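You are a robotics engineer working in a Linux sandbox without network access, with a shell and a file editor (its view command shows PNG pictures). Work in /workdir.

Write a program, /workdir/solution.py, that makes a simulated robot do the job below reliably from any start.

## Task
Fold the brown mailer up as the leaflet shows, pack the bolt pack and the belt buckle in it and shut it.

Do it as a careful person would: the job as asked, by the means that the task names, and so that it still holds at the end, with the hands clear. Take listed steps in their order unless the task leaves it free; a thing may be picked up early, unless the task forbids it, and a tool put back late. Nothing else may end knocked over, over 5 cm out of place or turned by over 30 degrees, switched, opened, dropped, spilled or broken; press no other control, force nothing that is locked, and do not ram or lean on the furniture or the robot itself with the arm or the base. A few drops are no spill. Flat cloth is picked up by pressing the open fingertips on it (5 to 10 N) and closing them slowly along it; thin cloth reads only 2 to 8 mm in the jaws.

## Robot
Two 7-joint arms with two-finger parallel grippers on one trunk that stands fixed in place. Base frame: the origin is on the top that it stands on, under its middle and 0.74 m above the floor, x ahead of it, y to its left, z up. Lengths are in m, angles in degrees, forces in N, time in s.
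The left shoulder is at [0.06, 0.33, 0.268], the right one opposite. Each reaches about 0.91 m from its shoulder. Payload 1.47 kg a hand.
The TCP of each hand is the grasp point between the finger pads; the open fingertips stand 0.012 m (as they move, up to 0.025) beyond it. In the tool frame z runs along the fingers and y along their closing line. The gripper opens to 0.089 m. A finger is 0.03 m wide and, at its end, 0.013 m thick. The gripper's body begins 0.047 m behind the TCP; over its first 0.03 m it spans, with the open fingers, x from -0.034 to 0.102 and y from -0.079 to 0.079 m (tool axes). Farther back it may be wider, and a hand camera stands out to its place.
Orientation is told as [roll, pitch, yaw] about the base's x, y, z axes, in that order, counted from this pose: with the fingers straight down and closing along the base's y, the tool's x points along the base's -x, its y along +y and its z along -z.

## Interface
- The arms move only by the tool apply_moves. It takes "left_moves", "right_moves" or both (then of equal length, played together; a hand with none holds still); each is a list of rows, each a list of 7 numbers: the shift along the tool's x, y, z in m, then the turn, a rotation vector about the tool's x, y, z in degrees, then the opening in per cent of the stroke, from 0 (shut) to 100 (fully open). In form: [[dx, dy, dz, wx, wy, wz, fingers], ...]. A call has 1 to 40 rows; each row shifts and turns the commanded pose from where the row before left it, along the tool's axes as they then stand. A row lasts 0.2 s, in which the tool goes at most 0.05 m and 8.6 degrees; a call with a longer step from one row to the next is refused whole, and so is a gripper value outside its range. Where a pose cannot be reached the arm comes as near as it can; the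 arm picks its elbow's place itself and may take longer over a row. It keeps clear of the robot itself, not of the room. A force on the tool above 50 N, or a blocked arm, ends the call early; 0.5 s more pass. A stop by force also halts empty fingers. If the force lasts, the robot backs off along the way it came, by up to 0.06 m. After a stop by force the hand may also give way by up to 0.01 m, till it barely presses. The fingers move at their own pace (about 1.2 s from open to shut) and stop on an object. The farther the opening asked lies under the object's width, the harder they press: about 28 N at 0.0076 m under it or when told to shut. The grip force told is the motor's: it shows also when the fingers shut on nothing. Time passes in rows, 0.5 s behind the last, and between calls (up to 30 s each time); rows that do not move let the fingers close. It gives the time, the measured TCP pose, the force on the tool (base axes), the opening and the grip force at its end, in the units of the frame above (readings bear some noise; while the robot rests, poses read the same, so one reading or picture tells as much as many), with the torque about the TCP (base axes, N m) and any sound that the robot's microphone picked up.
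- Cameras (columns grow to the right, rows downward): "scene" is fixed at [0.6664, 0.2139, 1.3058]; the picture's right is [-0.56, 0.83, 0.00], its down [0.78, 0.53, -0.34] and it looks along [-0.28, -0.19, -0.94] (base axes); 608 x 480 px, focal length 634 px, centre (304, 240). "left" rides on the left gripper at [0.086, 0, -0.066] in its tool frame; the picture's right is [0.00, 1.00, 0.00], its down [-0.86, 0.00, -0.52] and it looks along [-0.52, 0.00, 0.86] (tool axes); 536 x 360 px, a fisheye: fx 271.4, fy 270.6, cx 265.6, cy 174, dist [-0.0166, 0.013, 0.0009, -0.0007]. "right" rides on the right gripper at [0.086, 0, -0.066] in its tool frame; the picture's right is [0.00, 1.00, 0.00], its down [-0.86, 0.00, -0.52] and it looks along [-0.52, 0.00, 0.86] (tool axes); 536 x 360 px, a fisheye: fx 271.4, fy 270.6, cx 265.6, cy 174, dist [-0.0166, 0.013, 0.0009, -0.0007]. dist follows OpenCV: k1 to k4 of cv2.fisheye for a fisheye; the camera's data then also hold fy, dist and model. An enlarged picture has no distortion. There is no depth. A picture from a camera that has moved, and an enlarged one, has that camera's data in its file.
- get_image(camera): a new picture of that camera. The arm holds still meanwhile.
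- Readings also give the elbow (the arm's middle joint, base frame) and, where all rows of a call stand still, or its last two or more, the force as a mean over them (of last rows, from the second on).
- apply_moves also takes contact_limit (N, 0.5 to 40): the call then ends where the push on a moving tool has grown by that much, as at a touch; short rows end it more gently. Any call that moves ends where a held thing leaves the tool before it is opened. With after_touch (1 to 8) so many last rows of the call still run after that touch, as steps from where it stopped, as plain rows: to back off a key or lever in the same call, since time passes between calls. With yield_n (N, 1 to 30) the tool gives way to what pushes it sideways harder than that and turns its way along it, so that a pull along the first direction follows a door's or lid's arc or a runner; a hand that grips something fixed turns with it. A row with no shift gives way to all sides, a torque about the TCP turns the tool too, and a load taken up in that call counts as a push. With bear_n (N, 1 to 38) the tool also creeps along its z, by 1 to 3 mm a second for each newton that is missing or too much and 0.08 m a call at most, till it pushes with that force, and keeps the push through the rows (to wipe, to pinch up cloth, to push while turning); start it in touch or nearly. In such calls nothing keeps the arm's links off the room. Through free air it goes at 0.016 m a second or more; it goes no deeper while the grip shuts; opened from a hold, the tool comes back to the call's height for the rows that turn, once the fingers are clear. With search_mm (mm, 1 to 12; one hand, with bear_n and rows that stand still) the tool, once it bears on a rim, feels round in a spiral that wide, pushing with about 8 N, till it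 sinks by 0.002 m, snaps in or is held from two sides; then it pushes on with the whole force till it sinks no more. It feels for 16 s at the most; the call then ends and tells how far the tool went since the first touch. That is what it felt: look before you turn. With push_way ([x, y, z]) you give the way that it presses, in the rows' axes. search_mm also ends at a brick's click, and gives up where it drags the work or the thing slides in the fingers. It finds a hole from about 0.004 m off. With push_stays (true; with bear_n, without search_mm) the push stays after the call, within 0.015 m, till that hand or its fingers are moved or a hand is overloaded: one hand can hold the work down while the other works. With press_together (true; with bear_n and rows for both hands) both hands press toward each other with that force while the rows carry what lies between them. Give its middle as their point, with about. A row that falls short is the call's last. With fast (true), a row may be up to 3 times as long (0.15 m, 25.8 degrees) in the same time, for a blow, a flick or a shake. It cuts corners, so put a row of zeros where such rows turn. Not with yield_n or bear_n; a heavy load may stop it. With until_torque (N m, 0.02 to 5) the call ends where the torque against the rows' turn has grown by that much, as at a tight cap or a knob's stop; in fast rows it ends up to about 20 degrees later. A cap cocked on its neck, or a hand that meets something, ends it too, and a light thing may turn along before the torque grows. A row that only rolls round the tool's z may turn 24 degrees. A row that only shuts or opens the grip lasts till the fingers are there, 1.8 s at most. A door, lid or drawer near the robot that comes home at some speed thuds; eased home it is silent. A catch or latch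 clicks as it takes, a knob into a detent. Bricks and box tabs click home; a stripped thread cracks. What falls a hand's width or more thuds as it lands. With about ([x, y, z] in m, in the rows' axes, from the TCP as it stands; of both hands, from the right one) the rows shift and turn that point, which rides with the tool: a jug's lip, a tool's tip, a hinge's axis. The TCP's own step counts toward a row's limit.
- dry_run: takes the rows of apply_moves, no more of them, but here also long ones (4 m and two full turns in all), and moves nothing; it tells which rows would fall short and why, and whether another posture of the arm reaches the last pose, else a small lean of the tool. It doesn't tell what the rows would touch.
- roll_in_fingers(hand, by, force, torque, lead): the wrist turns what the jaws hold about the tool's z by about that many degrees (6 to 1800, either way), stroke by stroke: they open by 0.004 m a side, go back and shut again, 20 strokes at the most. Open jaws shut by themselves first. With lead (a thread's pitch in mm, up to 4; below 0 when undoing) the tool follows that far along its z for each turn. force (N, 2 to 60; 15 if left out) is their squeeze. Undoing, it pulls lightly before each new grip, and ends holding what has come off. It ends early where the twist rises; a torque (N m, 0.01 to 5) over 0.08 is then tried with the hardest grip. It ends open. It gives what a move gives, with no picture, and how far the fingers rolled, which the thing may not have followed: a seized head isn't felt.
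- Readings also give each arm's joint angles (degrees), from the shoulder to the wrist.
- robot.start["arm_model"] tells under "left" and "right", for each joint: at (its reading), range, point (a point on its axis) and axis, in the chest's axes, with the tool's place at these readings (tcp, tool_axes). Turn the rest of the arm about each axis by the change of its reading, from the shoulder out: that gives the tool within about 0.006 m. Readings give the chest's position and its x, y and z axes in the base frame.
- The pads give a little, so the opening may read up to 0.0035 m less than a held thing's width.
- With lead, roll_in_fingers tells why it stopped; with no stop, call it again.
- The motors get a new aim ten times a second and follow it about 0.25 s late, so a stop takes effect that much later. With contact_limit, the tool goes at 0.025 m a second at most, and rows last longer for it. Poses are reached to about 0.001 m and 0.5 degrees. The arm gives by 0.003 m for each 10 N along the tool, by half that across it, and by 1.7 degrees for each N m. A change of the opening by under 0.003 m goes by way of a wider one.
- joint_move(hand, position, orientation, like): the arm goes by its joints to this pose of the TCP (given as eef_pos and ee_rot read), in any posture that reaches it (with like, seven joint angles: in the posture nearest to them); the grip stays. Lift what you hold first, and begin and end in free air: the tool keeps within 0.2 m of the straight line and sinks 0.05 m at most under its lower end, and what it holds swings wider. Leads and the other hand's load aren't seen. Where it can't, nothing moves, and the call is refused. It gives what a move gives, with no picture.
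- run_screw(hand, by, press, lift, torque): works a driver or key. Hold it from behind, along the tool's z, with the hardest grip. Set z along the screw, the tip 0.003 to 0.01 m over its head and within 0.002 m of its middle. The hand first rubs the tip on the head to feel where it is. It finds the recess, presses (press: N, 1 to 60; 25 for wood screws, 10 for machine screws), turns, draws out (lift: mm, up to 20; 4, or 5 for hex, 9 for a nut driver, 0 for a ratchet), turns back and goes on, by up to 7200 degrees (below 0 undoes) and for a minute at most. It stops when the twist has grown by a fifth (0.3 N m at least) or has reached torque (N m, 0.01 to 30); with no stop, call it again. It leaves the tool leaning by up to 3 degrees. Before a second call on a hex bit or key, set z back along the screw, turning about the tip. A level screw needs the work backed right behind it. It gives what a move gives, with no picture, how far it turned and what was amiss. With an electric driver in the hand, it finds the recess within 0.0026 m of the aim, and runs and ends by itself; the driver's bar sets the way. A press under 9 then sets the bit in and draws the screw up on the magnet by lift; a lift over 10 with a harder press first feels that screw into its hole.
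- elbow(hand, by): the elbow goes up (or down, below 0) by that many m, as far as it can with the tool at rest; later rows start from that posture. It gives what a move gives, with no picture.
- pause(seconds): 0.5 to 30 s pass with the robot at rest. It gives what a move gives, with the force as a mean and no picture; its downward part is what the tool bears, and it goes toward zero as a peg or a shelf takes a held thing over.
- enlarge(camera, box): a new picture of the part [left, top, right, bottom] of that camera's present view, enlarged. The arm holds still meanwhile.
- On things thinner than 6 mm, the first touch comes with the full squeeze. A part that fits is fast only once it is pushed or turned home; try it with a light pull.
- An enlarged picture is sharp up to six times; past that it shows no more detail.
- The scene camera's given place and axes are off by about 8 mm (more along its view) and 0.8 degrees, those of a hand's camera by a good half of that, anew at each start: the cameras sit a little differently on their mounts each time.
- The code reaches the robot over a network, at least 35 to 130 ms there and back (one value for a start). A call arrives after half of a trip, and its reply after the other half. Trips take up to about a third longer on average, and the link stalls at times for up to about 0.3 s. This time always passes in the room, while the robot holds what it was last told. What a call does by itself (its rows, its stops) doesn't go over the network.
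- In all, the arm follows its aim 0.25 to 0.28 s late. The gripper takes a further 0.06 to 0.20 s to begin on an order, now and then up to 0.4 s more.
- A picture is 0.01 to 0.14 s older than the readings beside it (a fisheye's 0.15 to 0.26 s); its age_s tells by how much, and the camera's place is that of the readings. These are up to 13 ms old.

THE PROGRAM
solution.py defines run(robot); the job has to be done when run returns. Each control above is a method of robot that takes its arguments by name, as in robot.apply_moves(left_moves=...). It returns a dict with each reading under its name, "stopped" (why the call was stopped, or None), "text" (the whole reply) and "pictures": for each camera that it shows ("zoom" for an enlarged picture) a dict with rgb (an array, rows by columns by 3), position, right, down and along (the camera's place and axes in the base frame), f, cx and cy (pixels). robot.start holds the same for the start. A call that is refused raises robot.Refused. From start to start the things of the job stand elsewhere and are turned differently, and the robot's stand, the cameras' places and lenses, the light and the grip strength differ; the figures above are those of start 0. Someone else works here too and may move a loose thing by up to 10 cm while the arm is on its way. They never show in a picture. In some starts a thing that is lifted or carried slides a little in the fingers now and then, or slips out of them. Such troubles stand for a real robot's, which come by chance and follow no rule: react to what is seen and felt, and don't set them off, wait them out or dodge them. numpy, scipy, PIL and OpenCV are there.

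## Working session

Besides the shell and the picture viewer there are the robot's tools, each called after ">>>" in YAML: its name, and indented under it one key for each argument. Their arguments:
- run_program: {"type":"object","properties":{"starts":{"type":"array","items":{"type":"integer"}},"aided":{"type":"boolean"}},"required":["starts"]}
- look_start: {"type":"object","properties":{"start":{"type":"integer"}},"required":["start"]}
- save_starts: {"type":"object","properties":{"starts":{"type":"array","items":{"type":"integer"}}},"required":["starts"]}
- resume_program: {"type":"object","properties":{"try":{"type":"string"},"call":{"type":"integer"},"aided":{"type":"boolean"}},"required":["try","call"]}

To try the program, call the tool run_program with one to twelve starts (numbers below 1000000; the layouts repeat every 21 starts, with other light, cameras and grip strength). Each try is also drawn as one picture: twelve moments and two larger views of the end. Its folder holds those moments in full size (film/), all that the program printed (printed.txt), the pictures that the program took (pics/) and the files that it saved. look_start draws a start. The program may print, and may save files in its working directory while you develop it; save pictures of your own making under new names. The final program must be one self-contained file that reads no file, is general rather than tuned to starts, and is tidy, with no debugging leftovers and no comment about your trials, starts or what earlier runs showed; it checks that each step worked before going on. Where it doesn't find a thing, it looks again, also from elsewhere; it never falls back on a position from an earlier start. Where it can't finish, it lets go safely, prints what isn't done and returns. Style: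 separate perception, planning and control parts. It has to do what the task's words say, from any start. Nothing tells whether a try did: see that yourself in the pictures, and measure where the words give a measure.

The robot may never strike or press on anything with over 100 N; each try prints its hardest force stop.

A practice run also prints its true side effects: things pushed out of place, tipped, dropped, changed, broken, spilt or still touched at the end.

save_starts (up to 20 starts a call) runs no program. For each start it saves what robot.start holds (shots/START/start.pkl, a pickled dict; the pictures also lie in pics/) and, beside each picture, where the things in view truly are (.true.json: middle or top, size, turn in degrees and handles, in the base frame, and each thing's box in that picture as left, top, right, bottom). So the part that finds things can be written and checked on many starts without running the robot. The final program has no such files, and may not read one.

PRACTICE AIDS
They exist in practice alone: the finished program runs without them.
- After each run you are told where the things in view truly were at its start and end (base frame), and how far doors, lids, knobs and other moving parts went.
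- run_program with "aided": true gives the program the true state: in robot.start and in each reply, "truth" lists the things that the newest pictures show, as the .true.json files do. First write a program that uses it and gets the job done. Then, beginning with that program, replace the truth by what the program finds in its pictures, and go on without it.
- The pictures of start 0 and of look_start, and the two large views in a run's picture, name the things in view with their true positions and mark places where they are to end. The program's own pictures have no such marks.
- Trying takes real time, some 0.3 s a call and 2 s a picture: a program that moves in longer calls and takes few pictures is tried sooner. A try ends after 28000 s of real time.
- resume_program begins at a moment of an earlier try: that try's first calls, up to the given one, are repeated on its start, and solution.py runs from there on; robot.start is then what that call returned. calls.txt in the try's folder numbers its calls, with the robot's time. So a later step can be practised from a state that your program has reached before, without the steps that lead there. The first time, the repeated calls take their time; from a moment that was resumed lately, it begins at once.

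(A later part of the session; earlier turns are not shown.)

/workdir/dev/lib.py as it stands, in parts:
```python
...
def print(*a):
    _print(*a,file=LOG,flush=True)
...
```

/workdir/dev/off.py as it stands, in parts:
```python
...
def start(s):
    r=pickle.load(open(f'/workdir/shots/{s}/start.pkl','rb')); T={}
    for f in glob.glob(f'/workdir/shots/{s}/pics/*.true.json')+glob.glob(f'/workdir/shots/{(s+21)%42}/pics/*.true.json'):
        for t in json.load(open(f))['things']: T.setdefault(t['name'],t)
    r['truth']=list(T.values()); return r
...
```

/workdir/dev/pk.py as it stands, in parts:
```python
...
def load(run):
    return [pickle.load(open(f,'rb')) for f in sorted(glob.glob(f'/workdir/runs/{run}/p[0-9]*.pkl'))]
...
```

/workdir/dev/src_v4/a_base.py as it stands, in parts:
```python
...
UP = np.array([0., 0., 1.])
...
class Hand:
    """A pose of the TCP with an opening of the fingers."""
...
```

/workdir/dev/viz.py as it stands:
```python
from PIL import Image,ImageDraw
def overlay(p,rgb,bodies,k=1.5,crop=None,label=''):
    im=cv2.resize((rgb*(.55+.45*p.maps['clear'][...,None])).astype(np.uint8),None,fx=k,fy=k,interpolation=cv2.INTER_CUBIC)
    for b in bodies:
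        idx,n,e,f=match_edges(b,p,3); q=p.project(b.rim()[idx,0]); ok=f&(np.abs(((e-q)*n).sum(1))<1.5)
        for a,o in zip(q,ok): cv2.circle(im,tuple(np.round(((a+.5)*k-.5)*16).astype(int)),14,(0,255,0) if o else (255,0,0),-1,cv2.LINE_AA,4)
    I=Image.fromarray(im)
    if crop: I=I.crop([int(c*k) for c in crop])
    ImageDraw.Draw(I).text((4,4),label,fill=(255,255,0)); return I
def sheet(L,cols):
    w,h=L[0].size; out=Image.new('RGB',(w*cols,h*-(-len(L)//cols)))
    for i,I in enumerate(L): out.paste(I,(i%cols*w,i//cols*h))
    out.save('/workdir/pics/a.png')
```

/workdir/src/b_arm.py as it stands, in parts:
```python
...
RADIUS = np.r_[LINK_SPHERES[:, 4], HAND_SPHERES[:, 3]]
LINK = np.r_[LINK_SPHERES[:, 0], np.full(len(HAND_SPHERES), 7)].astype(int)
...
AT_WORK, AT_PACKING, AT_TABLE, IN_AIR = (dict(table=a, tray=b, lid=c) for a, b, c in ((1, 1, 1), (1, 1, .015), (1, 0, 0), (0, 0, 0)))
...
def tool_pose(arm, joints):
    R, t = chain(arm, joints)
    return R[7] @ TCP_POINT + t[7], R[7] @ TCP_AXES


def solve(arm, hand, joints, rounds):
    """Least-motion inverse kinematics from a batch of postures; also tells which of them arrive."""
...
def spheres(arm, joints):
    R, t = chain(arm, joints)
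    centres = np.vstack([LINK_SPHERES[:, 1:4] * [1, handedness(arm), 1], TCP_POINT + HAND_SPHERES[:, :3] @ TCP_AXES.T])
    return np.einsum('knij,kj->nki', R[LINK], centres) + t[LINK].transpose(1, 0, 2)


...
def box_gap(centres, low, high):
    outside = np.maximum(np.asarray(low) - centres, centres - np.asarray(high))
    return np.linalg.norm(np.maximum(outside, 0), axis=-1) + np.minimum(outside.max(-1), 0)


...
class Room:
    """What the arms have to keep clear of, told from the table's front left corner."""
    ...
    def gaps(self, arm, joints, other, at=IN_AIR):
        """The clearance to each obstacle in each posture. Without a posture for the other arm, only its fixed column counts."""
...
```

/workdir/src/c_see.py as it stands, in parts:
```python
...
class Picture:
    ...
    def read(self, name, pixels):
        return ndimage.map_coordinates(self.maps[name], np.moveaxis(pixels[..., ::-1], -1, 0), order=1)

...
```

```bash
cd /workdir; cat src/d_strokes.py
```

```text
# ====================================================================== planning: the strokes
# A stroke is a dict of paths of the hand, in the order of their use. It is laid out in the mailer's frame for the
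# side at +u; a mirrored frame gives the other side.

def slant(deg):
    """The direction in the v-z plane that rises by `deg` from +v."""
    return np.array([0, cos(deg), sin(deg)])


def on_front_wall(u, angle, reach):
    return np.array([u, -HALF_DEPTH, CARD / 2]) + reach * slant(180 - angle)


def on_lid(u, wall, lid, reach):
    """A point of the lid; `wall` and `lid` are the rise of the back wall and of the lid."""
    return np.array([u, HALF_DEPTH, CARD / 2]) + WALL * slant(wall) + reach * slant(lid)


def slide(start, goal, by, bulge=(0, 0)):
    """The frames of a mailer that slides from start to goal and turns by `by` on the way."""
    return [Frame(start.x + (goal.x - start.x) * f + bulge[0] * sin(180 * f),
                  start.y + (goal.y - start.y) * f + bulge[1] * sin(180 * f), start.yaw + by * f)
            for f in np.linspace(0, 1, 15)[1:]]


def work_place(room, side, shift):
    """Where the mailer stands while this side is worked on: its flap then overhangs the table's edge."""
    if side > 0:
        return Frame(min(.29, room.front - .06), shift - .07, -60)
    return Frame(room.front - .092, shift - .085, 147)


def way_round(room, box, items):
    """The shift of the work places and the bulge of the slide to the first, such that the card keeps clear of the items."""
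    outline = np.array([(*point, 0) for panel in PANELS.values() for a, b in zip(panel[3], panel[3][1:])
                        for point in np.linspace(a, b, 5)])
    low = outline[(np.abs(outline[:, 1]) < .12) & (outline[:, 0] < 0)]

    def merit(shift, bulge):
        first = work_place(room, 1, shift)
        swept = [frame.to_base(outline) for frame in slide(box, first, -((box.yaw - first.yaw) % 360), bulge)[3:]]
        swept = np.concatenate(swept + [work_place(room, -1, shift).to_base(low)])
        gap = min(np.linalg.norm(swept - item.frame.origin, axis=1).min() - item.size[0] / 2 for item in items)
        return min(gap, .025) - .2 * shift - .02 * np.linalg.norm(np.subtract(bulge, (.06, -.02)))
    return max(((shift, (x, y)) for shift in (0, .02, .04, .06) for x in (.03, .06) for y in (-.05, -.02, .01)), key=lambda w: merit(*w))


def parking(arm, width):
    return [Frame(0, 0, 0).hand((.45, -handedness(arm) * y, .25), UP, U, width) for y in (.36, .28)]


def view_stroke(target, azimuth, elevation, distance, roll, width):
    """Sets the hand's camera off from the target by that bearing and distance, with the target clear of the fingers."""
    R = Frame(0, 0, 0).hand((0, 0, 0), bearing(azimuth, elevation + 17), bearing(azimuth, elevation - 73)).R
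    R = turn(bearing(azimuth, elevation), roll) @ R
    return dict(view=[Hand(target + distance * bearing(azimuth, elevation) - R @ (.086, 0, -.066), R, width)])


def pinch_place(room, box):
    """Where the flat blank has to lie for its front wall to be pinched."""
    return Frame(room.front - .066, np.clip(box.y, -.12, .05), np.clip(box.yaw, 35, 50))


def drag_stroke(room, box, goal, u):
    """Sets the open fingertips on the flat blank at u and draws it towards the goal, as far as they stay over the table.

    The blank turns with fingers on a side wall; with fingers on its floor it only slides."""
    by = wrap(goal.yaw - box.yaw) if u else 0
    beyond = max(0, Frame(goal.x, goal.y, box.yaw + by).to_base(u * U)[0] - room.front + .06)
    hands = [frame.hand((u, 0, .009), UP, U if u else V, STROKE)
             for frame in [box] + slide(box, Frame(goal.x - beyond, goal.y, 0), by)]
    return dict(approach=[hands[0].backed(.11), hands[0]], drag=hands)


def stroke_end(frame, path):
    """Where a thing ends that follows the hand along a level path."""
    spin = path[-1].R @ path[0].R.T
    x, y, _ = path[-1].p + spin @ (frame.origin - path[0].p)
    return Frame(x, y, frame.yaw + np.degrees(np.arctan2(spin[1, 0], spin[0, 0])))


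def front_wall_stroke(box, skew, angle):
    """Pinches the front wall where it overhangs the table, and folds it from `angle` to well past upright."""
    def pinch(angle, width=0.):
        along = slant(180 - angle)
        return box.hand(on_front_wall(.06, angle, .036), along * cos(skew) + U * sin(skew), U * cos(skew) - along * sin(skew), width)
    start = pinch(angle, .03)
    return dict(approach=[start.backed(.06).shifted(.1 * UP), start.backed(.06), start],
                fold=[pinch(a) for a in np.linspace(angle, 130, 14)],
                ease=[pinch(a) for a in range(120, 79, -10)],
                leave=[pinch(80, .03), pinch(80, .03).backed(.09)])


def holder(box, angle, width=0., u=-.046, reach=.028, lean=22):
    """The hand that holds the mailer by its front wall and leans away from the side that is worked on."""
    return box.hand(on_front_wall(u, angle, reach), slant(180 - angle) * cos(lean) - U * sin(lean), -U, width)


def carry_stroke(frames, angle, grip):
    """Grips the front wall, which stands at about `angle`, and slides the mailer through the frames."""
    start = holder(frames[0], 86, .05, **grip).shifted(frames[0].axes @ (0, -.04 * cos(angle), 0))
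    end = holder(frames[-1], 86, .04, **grip)
    return dict(approach=[start.backed(.07), start],
                carry=[holder(frame, 90, **grip) for frame in frames],
                leave=[holder(frames[-1], 86, **grip), end, end.backed(.08)])


def lid_stroke(box, start, **ways):
    """Pinches the lid's wing and leads the back wall and the lid from `start` through these pairs of their angles."""
    def pinch(angles, width=0.):
        return box.hand(on_lid(.108, *angles, .072), U, slant(angles[1]), width)
    first, last = pinch(start, .04), pinch(ways['ease'][-1], .04)
    return dict(approach=[first.backed(.05).shifted(.08 * UP), first.backed(.05), first],
                **{name: [pinch(angles) for angles in way] for name, way in ways.items()}, leave=[last, last.backed(.06)])


def back_wall_stroke(box, wall, lid):
    """Folds the back wall as far as it goes, by way of the lid."""
    return lid_stroke(box, (wall, lid), lift=np.linspace((wall, lid), (70, 70), 8),
                      fold=[(a, 75) for a in (80, 90, 100, 110, 120, 130, 140, 148, 154)],
                      ease=[(140, 73), (125, 68), (105, 62), (88, 55)])


def lid_tilt_stroke(box, wall, lid, upright):
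    """Sets the back wall and the lid upright, or lays the lid back. The lid's crease springs back by about 28 degrees."""
    end, past = ((90, 88), (90, 118)) if upright else ((wall, wall - 38), (wall, wall - 66))
    return lid_stroke(box, (wall, lid), fold=np.linspace((wall, lid), past, 9), ease=np.linspace(past, end, 4))


def ear_stroke(box, out):
    """Sweeps the front (out = -1) or back (out = 1) ear round with the shut fingers, far past square."""
    def paddle(angle):
        rise, roll, swing = 36, 0, 0
        if out > 0:
            rise, roll = np.interp(angle, (50, 110), (29, 36)), np.interp(angle, (40, 80), (30, 0))
            swing = np.interp(angle, (0, 50, 100), (0, -15, 0))
        along, outward = bearing(-out * angle, 0), bearing(out * (90 - angle), 0)
        aim = bearing(swing, rise), slant(90 - roll)
        R = Frame(0, 0, 0).hand((0, 0, 0), *aim).R
        clear = CARD / 2 + .015 * abs(outward @ R[:, 0]) + .008 * abs(outward @ R[:, 1])
        return box.hand(np.array([.09, out * HALF_DEPTH, .022 if out > 0 else .034]) + .038 * along + clear * outward, *aim)
    start = paddle(0).shifted(box.axes @ (0, out * .022, 0))
    return dict(approach=[start.shifted(box.axes @ (.07, 0, .05 * (out < 0))), start.shifted(box.axes @ (.05, 0, 0)), start],
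                fold=[paddle(a) for a in (0, 20, 40, 60, 80, 100, 120, 135, 160 if out > 0 else 153)],
                leave=[paddle(120), paddle(90), paddle(90).shifted(box.axes @ (.075, 0, .01))])


def astride(box, u, z, pitch=90, width=.034):
    """The hand astride the side wall, told by the tip of its inner finger."""
    middle = np.array([u, 0, z]) - width / 2 * bearing(0, pitch + 90)
    return box.hand(middle, bearing(0, pitch) - np.interp(pitch, (45, 65), (0, .2)) * V, -V, width)


def wall_grip(box, z, width):
    return astride(box, .09 - width / 2, z, 90, width)


def side_wall_stroke(box, bent):
    """Scoops the side flap up, rolls it over the ears, and squeezes and draws its tabs into the floor's slots.

    A flap that is bent already is taken from above. The fingertip slides only under a light load, or it would curl."""
    def scoop(angle, pitch, width=0., reach=.112):
        u, _, z = np.array([.0933, 0, CARD / 2]) + reach * bearing(0, angle) + .01 * bearing(0, angle - 90)
        return astride(box, u, z, pitch, width)

    def path(*points):
        return [astride(box, *p) for p in points]
    if bent:
        start = dict(approach=path((.14, .15, 50, .085), (.085, .078, 50, .085)),
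                     lift=path((.036, .09, 50, .085), *np.linspace((.036, .09, 50, .085), (.077, .074, 60, .028), 12)))
    else:
        start = dict(approach=path((.26, .08, 42, 0), (.25, -.025, 42, 0), (.207, -.025, 42, 0)),
                     lift=[scoop(a, 42) for a in range(0, 61, 10)] + [scoop(75, 45, .034, .1), scoop(90, 55, .034, .082)]
                     + path((.092, .079, 62), (.083, .073, 65, .028)))
    return dict(**start, crease=path((.079, .066, 65, .022), (.081, .06, 65, .018)),
                ease=path((.081, .069, 62, .022), (.077, .073, 56, .028)),
                roll=path((.072, .071, 55, .034), (.068, .067, 55, .04), (.065, .058, 58, .04), (.063, .046, 68, .038),
                          (.063, .032, 85), (.064, .022)),
                squeeze=path((.072, .022, 90, .025), (.078, .024, 90, .019)) + [wall_grip(box, .029, .009), wall_grip(box, .033, .002)],
                draw=[wall_grip(box, .018, .002)],
                release=[wall_grip(box, .022, .002), wall_grip(box, .022, .03), wall_grip(box, .085, .03)],
                press=path((.086, .085, 90, 0), (.086, .07, 90, 0), (.086, .055, 90, 0)),
                leave=path((.086, .1, 90, 0)))


def turn_stroke(box, frames):
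    """Carries the mailer by its finished side wall."""
    def grip(frame, z=.04, width=0.):
        return frame.mirrored(box.side).hand((.09, -.01, z), UP, -V, width)
    return dict(approach=[grip(box, .12, .03), grip(box, width=.03)],
                carry=[grip(box)] + [grip(f, .044) for f in frames] + [grip(frames[-1])],
                leave=[grip(frames[-1], width=.03), grip(frames[-1], .13, .03)])


def tuck_stroke(box, wall, lid):
    """Pinches the tuck flap's end and folds it a little past square; it has to stay springy to hold the lid."""
    def pinch(angle, width=0.):
        along = slant(lid + angle)
        return box.hand(on_lid(.057, wall, lid, LID) + .027 * along, U + .2 * along, along, width)
    return dict(approach=[pinch(0, .08).backed(.1), pinch(0, .08)],
                fold=[pinch(a) for a in range(0, 111, 10)],
                ease=[pinch(a) for a in (95, 80, 65)],
                leave=[pinch(65, .03), pinch(65, .03).backed(.1)])


def on_wing(wall, lid, angle, reach):
    """A point of the wing, and the direction in which the wing stands from its hinge."""
    across = U * cos(angle) + slant(lid + 90) * sin(angle)
    return on_lid(WING_HINGE, wall, lid, .066) + reach * across, across


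def wing_bend_stroke(box, wall, lid):
    """Pinches the wing and bends it up."""
    def pinch(angle, width=0.):
        return box.hand(*on_wing(wall, lid, angle, .028), slant(lid), width)
    return dict(approach=[pinch(0, .06).backed(.08), pinch(0, .06)],
                fold=[pinch(a) for a in range(0, 81, 10)],
                ease=[pinch(60), pinch(45)],
                leave=[pinch(45, .03), pinch(45, .03).backed(.06)])


def wing_squeeze_stroke(box, wall, lid, lower):
    """Sweeps the wing over with one finger and squeezes it against the lid, so that it stays folded.

    With `lower`, the same grip then tips the lid forwards."""
    def sweep(angle):
        tip = on_wing(wall, lid, angle, .04)[0] + .003 * on_wing(wall, lid, angle - 90, 0)[1]
        return box.hand(tip - .03 * slant(lid + 90), U, slant(lid), .052)

    def squeeze(rise, width=0.):
        tip = on_lid(.05, wall, rise, .066) + (.003 + .1 * width) * slant(rise + 90)
        return box.hand(tip, U + .3 * lower * slant(rise), slant(rise), width)
    rest = 125 if lower else lid
    return dict(approach=[sweep(15).backed(.05), sweep(15)],
                sweep=[sweep(a) for a in range(30, 141, 10)],
                squeeze=[squeeze(lid, .052), squeeze(lid)],
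                lower=[squeeze(a) for a in np.linspace(lid, 148, 11) if lower],
                leave=[squeeze(136)] * lower + [squeeze(rest), squeeze(rest, .04), squeeze(rest, .04).backed(.1)])


def item_grip(item, frame, level, lean, way):
    """The shut hand on an item at that frame and level. The wrist leans along its length; the camera is at the end `way`."""
    height = level + .35 * item.size[2] + .012 * abs(sin(lean))
    tip = item.grip - .006 * sin(lean), 0, height
    return frame.hand(tip, bearing(0, 90 - lean), way * bearing(0, -lean), item.size[1]).opened(0.)


def pick_stroke(item, lean, way):
    grip = item_grip(item, item.frame, item.level, lean, way)
    round_it = grip.opened(.056 if item.level else .074)
    return dict(approach=[round_it.backed(.1), round_it.backed(.035)], down=[round_it], lift=[grip.shifted(.02 * UP)])


def place_strokes(item, lean, way, box, goal, packed):
    """Ways to carry the picked item to the goal, turning either way round, and to set it down there.

    One that is packed comes in past the lid's wings, and is eased against the back wall to leave room for the tuck flap."""
    level, height = (CARD, .085) if packed else (0., .085 if item.level or item.frame.y * goal.y < 0 else .04)
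    u = np.clip(box.from_base(item.frame.origin)[0], -.19, .19)
    gates = [Frame(*box.to_base((u, v, 0))[:2], goal.yaw) for v in (-.005, -.05)] if packed else [goal]
    down = item_grip(item, goal, level + .002, lean, way)
    rest = down.shifted(box.axes @ (0, .009 * packed, 0))
    free = rest.opened(item.size[1] + .007)
    by = wrap(goal.yaw - item.frame.yaw)
    return [dict(carry=[item_grip(item, frame, height, lean, way) for frame in [item.frame] + slide(item.frame, gate, spin) + [goal]],
                 lower=[down], settle=[rest], leave=[free, free.shifted(.09 * UP)])
            for gate in gates for spin in (by, by - 360 * np.sign(by)) if abs(spin) < 290]


def free_spots(room, box, item, others):
    """Places on the table from where the item is easily packed, whichever way it lies."""
    front = min(.29, room.front - .065)
    spots = [(front, box.y + .27), (.21, box.y + .24), (front, box.y + .33), (front, box.y - .23), (front, box.y - .29)]
    return [spot for spot in spots if np.linalg.norm(spot - item.values[:2]) > .03
            and all(np.linalg.norm(spot - other.values[:2]) > .12 for other in others)]


def shove_strokes(room, box, item, others):
    """Groups of ways to push an item that cannot be gripped, with the shut fingers; those towards a free spot come first."""
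    def stroke(azimuth, back, camera):
        along = bearing(azimuth, 0)
        behind = ((item.frame.origin - item.rim()[:, 0]) @ along).max()
        first, last = (Frame(0, 0, 0).hand(item.frame.origin + (by - behind) * along + .009 * UP, back, camera) for by in (-.022, .07))
        return dict(approach=[first.shifted(.09 * UP)], down=[first], push=[last], leave=[last.shifted(.09 * UP - .01 * along)])

    def distance_left(azimuth):
        return cdist([item.values[:2] + .07 * bearing(azimuth, 0)[:2]], spots).min()
    spots = free_spots(room, box, item, others)
    azimuths = [a for a in item.frame.yaw + np.arange(0, 360, 30) if distance_left(a) < cdist([item.values[:2]], spots).min()]
    return [[stroke(a, back, bearing(a + spin, 0)) for back in (UP, bearing(a, 55), bearing(a - 70, 55), bearing(a + 70, 55))
             for spin in (0, 90, 180, 270)] for a in sorted(azimuths, key=distance_left)]


def backstop_stroke(box):
    """Sets the open fingertips behind the back wall."""
    stop = box.hand((-.02, HALF_DEPTH + .006, .03), slant(18), -UP, .07)
    return dict(approach=[stop.backed(.06), stop], leave=[stop.backed(.08)])


def shut_stroke(box):
    """Straddles the ridge of lid and tuck flap, leads the flap in behind the front wall and presses the lid down."""
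    def spanning(lid, clear, front, width):
        rear = on_lid(0, 89, lid, .05) + (CARD / 2 + clear) * slant(lid - 90)
        across = unit(front - rear)
        return box.hand((front - width / 2 * across) if front[2] > .07 else (rear + width / 2 * across), np.cross(across, U), U, width)

    def straddle(lid, tuck, clear, width):
        on_flap = on_lid(0, 89, lid, LID) + .036 * slant(lid + tuck) + CARD / 2 * slant(lid + tuck - 90)
        return spanning(lid, clear, on_flap, width)

    def press(lid):
        return spanning(lid, 0, np.array([0, -.06, .07]), .066)
    start = straddle(116, 52, .02, .085)
    return dict(approach=[start.backed(.06), start],
                lead=[straddle(*a) for a in ((125, 62, .02, .085), (133, 76, .014, .085), (139, 92, .008, .078),
                                             (144, 104, .004, .07), (149, 112, 0, .062), (154, 110, 0, .062), (158, 107, 0, .062))],
                press=[press(164), press(173), press(179)],
                leave=[press(179).backed(.08)])
```

```bash
cd /workdir; sed -n '321,380p' runs/054_start37/log.txt | cut -c1-200 | grep -v fit; grep -n -i 'block' runs/054_start37/calls.txt | head -5 | cut -c1-300; head -c 1500 runs/054_start37/printed.txt; ls runs/054_start37/film; grep 'STEP 1 ' runs/054_start37/log.txt
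```

```text
  t698 l prepare pictures<find_item [-24 -19  20 135  -5  84 106]
 SEEN p40 belt buckle [  0.2518   0.4115 283.3683] 0.0 err [ 0.8 -0.5 -0.6] 
  t704 r prepare park<prepare_past [-91  47 119 123 -40  86  42]
  t711 l prepare<prepare_past  F[-1  0 -1] w0.0743 M0.291,-0.071,-59  
  t711 l prepare prepare_past<hover [  6 -58 -26 173 -24  64 -74]
  t714 l carry<pack  F[0 0 0] w0.0743 M0.291,-0.071,-59  
   STOP stopped in row 1 (left hand): the arm was blocked; the commanded pose is now the measured one
  t715 l reach<carry  F[-1  1 -1] w0.0743 M0.291,-0.071,-59  the left arm did not get through: stopped in row 1 (left hand): the arm was blocked; the commanded pose is now the measured one
TROUBLE Trouble('the left arm did not get through: stopped in row 1 (left hand): the arm was blocked; the commanded pose is now the measured one')
  t716 l withdraw<recover  F[0 0 0] w0.0864 M0.291,-0.071,-59  
  t719 l withdraw<recover  F[0 0 0] w0.0864 M0.291,-0.071,-59  
  t721 r prepare pictures<find_mailer [-105   40  145  137  -14   71  130]
 SEEN p42 [  0.2904  -0.0705 -59.9415] err [-0.6  0.5 -0.9] fw=90/89 bw=85/86 l=-31/-33 tf=59/61 rfe=90/90 rbe=90/90 row=90/90 rwt=90/91 riw=90/88 lfe=90/? lbe=90/? low=90/? lwt=90/92 liw=90/? llw=104
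STEP 15 packing the belt buckle t722 
  t725 r prepare park<find_item [-89  49 119 122 -42  88  44]
  t730 l prepare pictures<find_item [ -9 -18   6 135  -8  84 110]
 SEEN p43 belt buckle [  0.2519   0.4115 283.328 ] 0.0 err [ 0.9 -0.5 -0.7] 
  t736 r prepare park<prepare_past [-89  49 119 123 -41  88  44]
  t744 l prepare<prepare_past  F[1 0 0] w0.0741 M0.291,-0.071,-59  
  t744 l prepare prepare_past<hover [  6 -57 -25 173 -24  64 -74]
  t746 l carry<pack  F[0 1 0] w0.0741 M0.291,-0.071,-59  
   STOP stopped in row 1 (left hand): the arm was blocked; the commanded pose is now the measured one
  t748 l reach<carry  F[0 0 1] w0.0741 M0.291,-0.071,-59  the left arm did not get through: stopped in row 1 (left hand): the arm was blocked; the commanded pose is now the measured one
TROUBLE Trouble('the left arm did not get through: stopped in row 1 (left hand): the arm was blocked; the commanded pose is now the measured one')
  t749 l withdraw<recover  F[0 0 0] w0.0859 M0.291,-0.071,-59  
  t752 l withdraw<recover  F[0 0 0] w0.0859 M0.291,-0.071,-59  
  t754 r prepare pictures<find_mailer [-103   41  144  137  -15   72  131]
 SEEN p45 [  0.2902  -0.0705 -59.8984] err [-0.8  0.5 -0.9] fw=90/89 bw=85/86 l=-30/-33 tf=58/61 rfe=90/90 rbe=90/90 row=90/90 rwt=90/91 riw=90/88 lfe=90/? lbe=90/? low=90/? lwt=90/92 liw=90/? llw=105
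STEP 15 packing the belt buckle t755 
  t758 r prepare park<find_item [-88  50 119 123 -42  88  44]
  t763 l prepare pictures<find_item [-10 -18   7 135  -8  84 110]
 SEEN p46 belt buckle [  0.252    0.4117 283.4763] 0.0 err [ 1.  -0.3 -0.5] 
  t769 r prepare park<prepare_past [-88  50 119 123 -42  88  44]
  t776 l prepare<prepare_past  F[0 1 0] w0.0741 M0.291,-0.071,-59  
  t776 l prepare prepare_past<hover [  6 -57 -25 173 -24  64 -74]
  t779 l carry<pack  F[0 0 0] w0.0741 M0.291,-0.071,-59  
   STOP stopped in row 1 (left hand): the arm was blocked (forearm on something outside); the commanded pose is now the measured one
  t780 l reach<carry  F[ 0  0 -1] w0.0741 M0.291,-0.071,-59  the left arm did not get through: stopped in row 1 (left hand): the arm was blocked (forearm on something outside); the commanded pose is n
TROUBLE Trouble('the left arm did not get through: stopped in row 1 (left hand): the arm was blocked (forearm on something outside); the commanded pose is now the measured one')
  t781 l withdraw<recover  F[-1  0  0] w0.0861 M0.291,-0.071,-59  
  t784 l withdraw<recover  F[ 0 -1  0] w0.0861 M0.291,-0.071,-59  
  t786 r prepare pictures<find_mailer [-102   41  143  137  -15   72  131]
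 SEEN p48 [  0.2906  -0.0703 -59.9035] err [-0.4  0.7 -0.9] fw=90/89 bw=85/86 l=-31/-33 tf=59/61 rfe=90/90 rbe=90/90 row=90/90 rwt=90/91 riw=90/88 lfe=90/? lbe=90/? low=90/? lwt=90/92 liw=90/? llw=104
STEP 15 packing the belt buckle t788 
  t790 r prepare park<find_item [-87  51 119 122 -43  89  45]
  t796 l prepare pictures<find_item [ -9 -18   6 135  -9  84 110]
 SEEN p49 belt buckle [  0.2519   0.4115 283.4851] 0.0 err [ 0.9 -0.5 -0.5] 
Trouble in packing the belt buckle: the left arm did not get through: stopped in row 1 (left hand): the arm was blocked; the commanded pose is now the measured one
Trouble in packing the belt buckle: the left arm did not get through: stopped in row 1 (left hand): the arm was blocked; the commanded pose is now the measured one
Trouble in packing the belt buckle: the left arm did not get through: stopped in row 1 (left hand): the arm was blocked (forearm on something outside); the commanded pose is now the measured one
Trouble in packing the belt buckle: the left arm did not get through: stopped in row 1 (left hand): the arm was blocked; the commanded pose is now the measured one
Not done: packing the belt buckle, folding the second wing, shutting the lid.
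00_0s.png
01_36s.png
02_64s.png
03_102s.png
04_132s.png
05_193s.png
06_244s.png
07_349s.png
08_435s.png
09_613s.png
10_716s.png
11_816s.png
STEP 1 looking round t20 room 0.367 0.489
```

View /workdir/runs/054_start37/film.png

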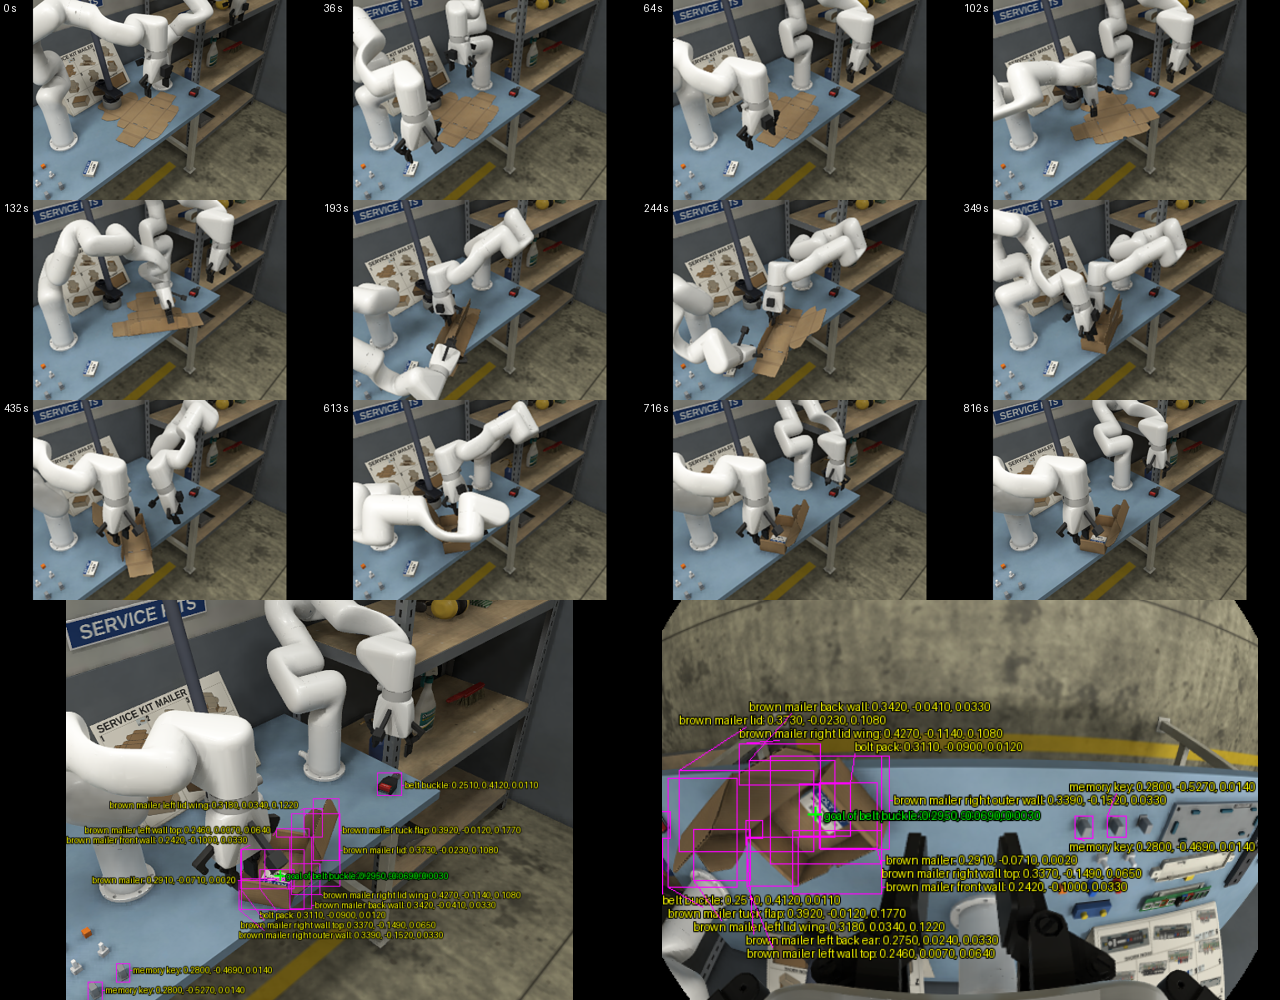

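```bash
cd /workdir; cat > dev/t61.py <<'E'
exec(open('/workdir/dev/pk.py').read())
room=Room(.367,.489)
D=load('054_start37'); d=D[40]; q=np.array(d['reading']['left_joint angles']); print(q, d['reading']['left_elbow'], d['reading']['left_eef_pos'])
(p,),(R,)=tool_pose('left',q)
for dz in (0,.065,.07,.1):
    qq,ok=solve('left',Hand(p-dz*UP,R,0),q,30); C=spheres('left',qq)[0]
    print(dz,qq.round(0),ok,[ (round(float((box_gap(C,*b)-RADIUS)[LINK>=2].min()),3), int(np.where(LINK>=2,box_gap(C,*b)-RADIUS,1).argmin())) for b in room.fixed[:5]])
    if dz==.065: print(np.c_[np.arange(len(LINK)),LINK,C.round(3),RADIUS][12:31])
print('28')
q=np.array([113,-85,-50,172,-49,90,-136.]); (p,),(R,)=tool_pose('right',q); print(p)
room=Room(.37,.44)
for dz in (0,.08,.096,.11,.122):
    qq,ok=solve('right',Hand(p-dz*UP,R,0),q,30); C=spheres('right',qq)[0]
    print(dz,qq.round(0),ok,room.gaps('right',qq,None,AT_WORK)[:,0].round(3))
    if dz==.096: print(np.c_[np.arange(len(LINK)),LINK,C.round(3),RADIUS])
E
export OMP_NUM_THREADS=1 OPENBLAS_NUM_THREADS=1; python dev/t61.py; python -c "
from PIL import Image
I=Image.open('/workdir/runs/054_start37/film/10_716s.png'); print(I.size); I.resize((I.size[0]*2,I.size[1]*2),Image.LANCZOS).save('/workdir/pics/a.png')"
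```

```text
[  6.2 -57.8 -25.6 173.3 -24.   63.8 -73.7] [-0.1584, 0.3737, 0.4619] [0.2574, 0.3867, 0.1306]
0 [[  6. -58. -26. 173. -24.  64. -74.]] [ True] [(0.028, 24), (0.024, 16), (0.071, 25), (0.051, 17), (0.189, 18)]
0.065 [[  4. -44. -32. 179. -31.  44. -73.]] [ True] [(0.028, 24), (0.057, 16), (0.036, 25), (0.058, 23), (0.177, 16)]
[[12.     3.    -0.085  0.341  0.42   0.044]
 [13.     3.    -0.098  0.351  0.469  0.043]
 [14.     3.    -0.102  0.353  0.518  0.045]
 [15.     3.    -0.114  0.388  0.503  0.045]
 [16.     4.    -0.135  0.445  0.48   0.048]
 [17.     4.    -0.086  0.465  0.474  0.048]
 [18.     4.    -0.033  0.471  0.47   0.048]
 [19.     4.     0.01   0.42   0.473  0.042]
 [20.     4.     0.045  0.4    0.452  0.04 ]
 [21.     4.     0.072  0.399  0.423  0.04 ]
 [22.     5.     0.087  0.408  0.409  0.04 ]
 [23.     5.     0.117  0.441  0.38   0.032]
 [24.     5.     0.153  0.451  0.344  0.03 ]
 [25.     5.     0.184  0.436  0.312  0.04 ]
 [26.     6.     0.18   0.377  0.312  0.042]
 [27.     6.     0.215  0.379  0.312  0.042]
 [28.     6.     0.257  0.387  0.323  0.042]
 [29.     6.     0.257  0.387  0.268  0.04 ]
 [30.     6.     0.257  0.387  0.218  0.04 ]]
0.07 [[  4. -42. -32. 180. -32.  42. -73.]] [ True] [(0.027, 24), (0.062, 16), (0.035, 25), (0.057, 23), (0.172, 16)]
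0.1 [[  5. -30. -35. 180. -36.  30. -71.]] [ True] [(0.026, 24), (0.103, 16), (0.03, 24), (0.058, 23), (0.141, 16)]
28
[ 0.1418 -0.163   0.1314]
0 [[ 113.  -85.  -50.  172.  -49.   90. -136.]] [ True] [0.546 0.647 0.546 0.569 0.652 0.376 0.166 0.101 0.112 0.093 0.178 0.179 0.386 0.047 0.034 0.186 0.355]
0.08 [[ 109.  -77.  -72.  179.  -71.   77. -136.]] [ True] [0.546 0.647 0.553 0.569 0.691 0.376 0.166 0.088 0.112 0.082 0.098 0.129 0.375 0.024 0.033 0.202 0.369]
0.096 [[ 109.  -75.  -78.  179.  -77.   75. -135.]] [ True] [0.546 0.647 0.556 0.569 0.699 0.376 0.166 0.091 0.112 0.082 0.082 0.113 0.375 0.024 0.033 0.205 0.374]
[[ 0.     0.     0.06  -0.33   0.048  0.052]
 [ 1.     0.     0.06  -0.33   0.118  0.048]
 [ 2.     1.     0.06  -0.33   0.198  0.047]
 [ 3.     1.     0.06  -0.33   0.268  0.047]
 [ 4.     1.     0.032 -0.34   0.268  0.047]
 [ 5.     2.    -0.015 -0.357  0.268  0.047]
 [ 6.     2.    -0.001 -0.413  0.284  0.042]
 [ 7.     2.     0.024 -0.455  0.297  0.047]
 [ 8.     2.     0.076 -0.467  0.305  0.045]
 [ 9.     2.     0.087 -0.407  0.291  0.057]
 [10.     2.     0.098 -0.439  0.3    0.058]
 [11.     2.     0.111 -0.475  0.311  0.053]
 [12.     3.     0.127 -0.521  0.324  0.044]
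 [13.     3.     0.163 -0.552  0.345  0.043]
 [14.     3.     0.196 -0.573  0.375  0.045]
 [15.     3.     0.207 -0.58   0.337  0.045]
 [16.     4.     0.225 -0.592  0.276  0.048]
 [17.     4.     0.249 -0.545  0.269  0.048]
 [18.     4.     0.266 -0.494  0.275  0.048]
 [19.     4.     0.245 -0.454  0.325  0.042]
 [20.     4.     0.228 -0.414  0.333  0.04 ]
 [21.     4.     0.215 -0.378  0.323  0.04 ]
 [22.     5.     0.219 -0.356  0.318  0.04 ]
 [23.     5.     0.24  -0.309  0.307  0.032]
 [24.     5.     0.237 -0.259  0.293  0.03 ]
 [25.     5.     0.211 -0.221  0.282  0.04 ]
 [26.     6.     0.154 -0.24   0.282  0.042]
 [27.     6.     0.148 -0.205  0.282  0.042]
 [28.     6.     0.145 -0.163  0.293  0.042]
 [29.     6.     0.144 -0.163  0.238  0.04 ]
 [30.     6.     0.144 -0.163  0.188  0.04 ]
 [31.     7.     0.143 -0.163  0.15   0.04 ]
 [32.     7.     0.123 -0.153  0.111  0.032]
 [33.     7.     0.162 -0.173  0.11   0.032]
 [34.     7.     0.08  -0.131  0.089  0.014]
 [35.     7.     0.205 -0.195  0.088  0.014]
 [36.     7.     0.094 -0.138  0.106  0.014]
 [37.     7.     0.192 -0.188  0.105  0.014]
 [38.     7.     0.103 -0.241  0.106  0.018]
 [39.     7.     0.116 -0.216  0.131  0.012]
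 [40.     7.     0.17  -0.111  0.135  0.025]
 [41.     7.     0.142 -0.163  0.065  0.025]
 [42.     7.     0.142 -0.163  0.03   0.018]
 [43.     7.     0.108 -0.146  0.022  0.022]
 [44.     7.     0.175 -0.18   0.021  0.022]]
0.11 [[ 111.  -72.  -84.  179.  -82.   72. -134.]] [ True] [0.546 0.647 0.558 0.569 0.707 0.376 0.166 0.096 0.112 0.082 0.068 0.099 0.375 0.024 0.036 0.207 0.378]
0.122 [[ 113.  -70.  -88.  178.  -87.   70. -132.]] [ True] [0.546 0.647 0.561 0.569 0.714 0.376 0.166 0.102 0.112 0.082 0.056 0.087 0.375 0.024 0.034 0.209 0.382]
(640, 400)
```

View /workdir/pics/a.png

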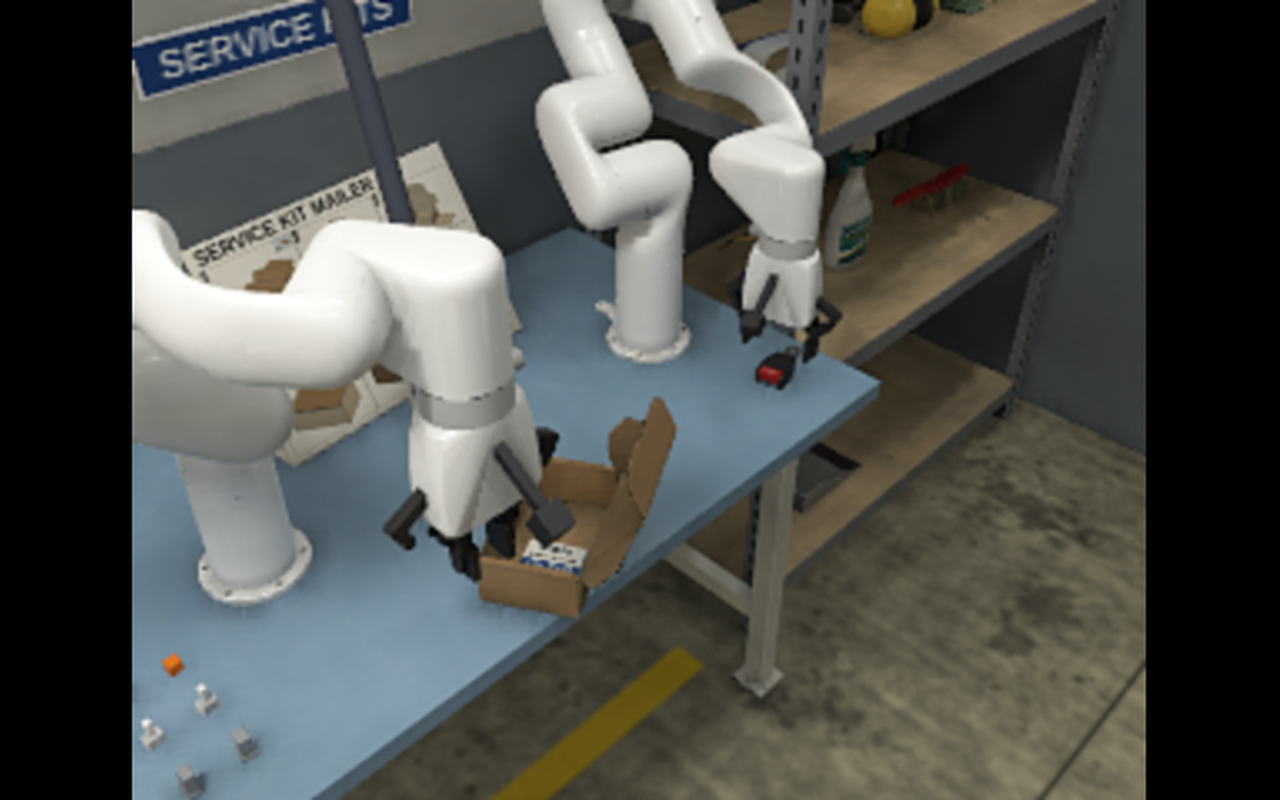

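```bash
cd /workdir; grep -h -A1 -E 'SHORT|DRY' runs/054_start{23,24,25,27,29,31,32,34,36,37,38}/log.txt | grep -v '^--' | cut -c1-230 | head -40; python - <<'E'
import pickle
r=pickle.load(open('/workdir/shots/0/start.pkl','rb')); m=r['arm_model']['left']; print(m.keys() if isinstance(m,dict) else m)
print([j['range'] for j in (m['joints'] if 'joints' in m else [])])
E
sed -n '1,3p;200,203p' runs/054_start37/calls.txt | cut -c1-200
```

```text
   SHORT right hand out of reach, approached as far as the arm can: row 23 (row 23: the arm would meet the robot's body; short by 0.005 m and 2.0 degrees)
  t104 r drag<reach_front_wall  F[ 3  0 10] w0.0890  the right arm did not get through: it fell short
   SHORT right hand out of reach, approached as far as the arm can: row 1 (row 1: the arm would meet the robot's body; short by 0.008 m and 0.0 degrees)
  t105 r withdraw<recover  F[3 0 9] w0.0890  the right arm did not get through: it fell short
   DRY 4 left hand would fall short: row 2 (row 2: the arm would meet the robot's body; short by 0.076 m and 0.0 degrees; another posture of the arm reaches the last pose)
  t886 l prepare park<prepare_past [  52   21  -60   94 -161  -76  -11]
   DRY 4 right hand would fall short: row 2 (row 2: the arm would meet the robot's body; short by 0.076 m and 0.0 degrees; another posture of the arm reaches the last pose)
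  t906 r prepare park<prepare_past [  72  -31  -53  125  -25   76 -151]
   SHORT right hand out of reach, approached as far as the arm can: row 9 (row 9: the arm would meet the other arm; short by 0.003 m and 0.0 degrees)
  t731 r carry<pack  F[ 0  1 -1] w0.0458 buckle[0.242, 0.259, 0.095]y-128t0 M0.291,-0.072,-59  the right arm did not get through: it fell short
dict_keys(['at', 'range', 'point', 'axis', 'slides', 'tcp', 'tool_axes'])
[]
1 1.9 s joint_move
2 2.9 s pause
3 3.0 s get_image
200 412.1 s apply_moves
201 416.1 s apply_moves
202 417.6 s apply_moves
203 424.2 s apply_moves
```

```bash
cd /workdir; sed -n '/STEP 15/,$p' runs/054_start29/log.txt | cut -c1-200 | grep -v 'fit p.. mailer' | head -44
```

```text
STEP 15 packing the belt buckle t738 
  t740 r prepare park<find_item [-18 -18  23 126   7  70   1]
  t743 l prepare pictures<find_item [-42 -49  47 145  16  91  84]
   fit p42 belt buckle 0.92 
 SEEN p42 belt buckle [  0.1965   0.3531 187.1455] 0.0 err [-0.5 -0.9  0.1] 
  t749 r prepare park<prepare_past [-18 -18  23 126   7  70   1]
  t754 l prepare<prepare_past  F[-1  1  0] w0.0741 M0.291,-0.071,-59  
  t754 l prepare prepare_past<hover [-39 -18  31 153   6  77  -8]
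   fit p43 belt buckle 0.64 
  t758 l carry<pack  F[0 0 0] w0.0741 M0.291,-0.071,-59  
  t760 l reach<carry  F[0 0 0] w0.0741 M0.291,-0.071,-59  
  t762 l carry<pack  F[ 1  0 -1] w0.0463 buckle[0.197, 0.353, 0.011]y-173t0 M0.291,-0.071,-59  
  t766 l carry<pack  F[ 0  0 -2] w0.0463 buckle[0.289, 0.197, 0.052]y-113t0 M0.291,-0.071,-59  
  t770 l carry<pack  F[ 0  0 -1] w0.0463 buckle[0.29, 0.198, 0.013]y-113t0 M0.291,-0.071,-59  
  t770 l carry<pack  F[ 0  0 -1] w0.0463 buckle[0.29, 0.198, 0.014]y-113t0 M0.291,-0.071,-59  
  t772 l carry<pack  F[0 0 0] w0.0533 buckle[0.29, 0.199, 0.011]y-113t0 M0.291,-0.071,-59  
  t774 l carry<pack  F[0 0 0] w0.0533 M0.291,-0.071,-59  
  t776 l prepare park<carry [-34 -20  36 126  12  71  -4]
  t778 r prepare pictures<find_mailer [-19 -41  37 135  34  82  85]
 SEEN p44 [  0.2908  -0.0699 -59.6214] err [-0.2  1.1 -0.6] fw=90/89 bw=85/85 l=-32/-33 tf=60/61 rfe=90/90 rbe=90/90 row=90/90 rwt=90/92 riw=90/87 lfe=90/? lbe=90/? low=90/? lwt=90/92 liw=90/? llw=103
  t782 r prepare park<find_item [-15 -18  20 126   6  70   2]
  t783 l prepare pictures<find_item [ -9 -49  30 149  23  76 -23]
   fit p45 belt buckle 0.95 
 SEEN p45 belt buckle [  0.2898   0.1975 246.5599] 0.0 err [-0.2 -1.5 -0.4] 
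  t788 l prepare park<prepare_past [-27 -19  30 126  10  71  -2]
  t797 r prepare<prepare_past  F[0 0 0] w0.0741 M0.291,-0.071,-59  
  t797 r prepare prepare_past<hover [   9   49   74  103  -51   70 -148]
   fit p46 belt buckle 0.62 
  t800 r carry<pack  F[1 0 0] w0.0741 M0.291,-0.071,-59  
  t802 r reach<carry  F[-1  0  0] w0.0741 M0.291,-0.071,-59  
  t804 r carry<pack  F[0 0 0] w0.0460 buckle[0.29, 0.2, 0.011]y-113t0 M0.291,-0.071,-59  
  t810 r carry<pack  F[ 1  1 -2] w0.0460 buckle[0.273, -0.045, 0.095]y-150t0 M0.291,-0.071,-59  
   STOP stopped in row 20 (right hand): the force on the tool changed by as much as was asked; the commanded pose now lies on the row's line, as far along as the tool g
  t815 r carry<pack  F[-1  0  0] w0.0460 buckle[0.273, -0.044, 0.023]y-150t0 M0.291,-0.071,-59  True
  t816 r carry<pack  F[-1 -1  0] w0.0460 pack[0.315, -0.087, 0.012]y-153t0 buckle[0.281, -0.041, 0.023]y-150t1 M0.295,-0.068,-61  
  t818 r carry<pack  F[-1  0  0] w0.0533 pack[0.315, -0.086, 0.012]y-153t0 buckle[0.281, -0.04, 0.014]y-150t0 M0.294,-0.068,-61  
  t820 r carry<pack  F[ 0 -1  0] w0.0533 M0.294,-0.068,-61  
  t823 r prepare park<carry [ -83   58  119  122  -48   94 -131]
  t824 r prepare pictures<find_mailer [ -68   72  110  119  -32   90 -136]
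 SEEN p47 [  0.2947  -0.0672 -61.6971] err [ 0.7  0.8 -0.7] fw=90/89 bw=85/85 l=-32/-33 tf=60/61 rfe=90/90 rbe=90/90 row=90/90 rwt=90/92 riw=90/87 lfe=90/? lbe=90/? low=90/? lwt=90/92 liw=90/? llw=104
  t830 r prepare pictures<find_item [-78  26 137 133 -19  68  16]
   fit p48 belt buckle 0.77 
 SEEN p48 belt buckle [  0.2786  -0.0434 209.7213] 0.003 err [-2.4 -3.4 -0.3] 
  t834 r prepare park<prepare_past [-102   35  123  125  -30   78   34]
```

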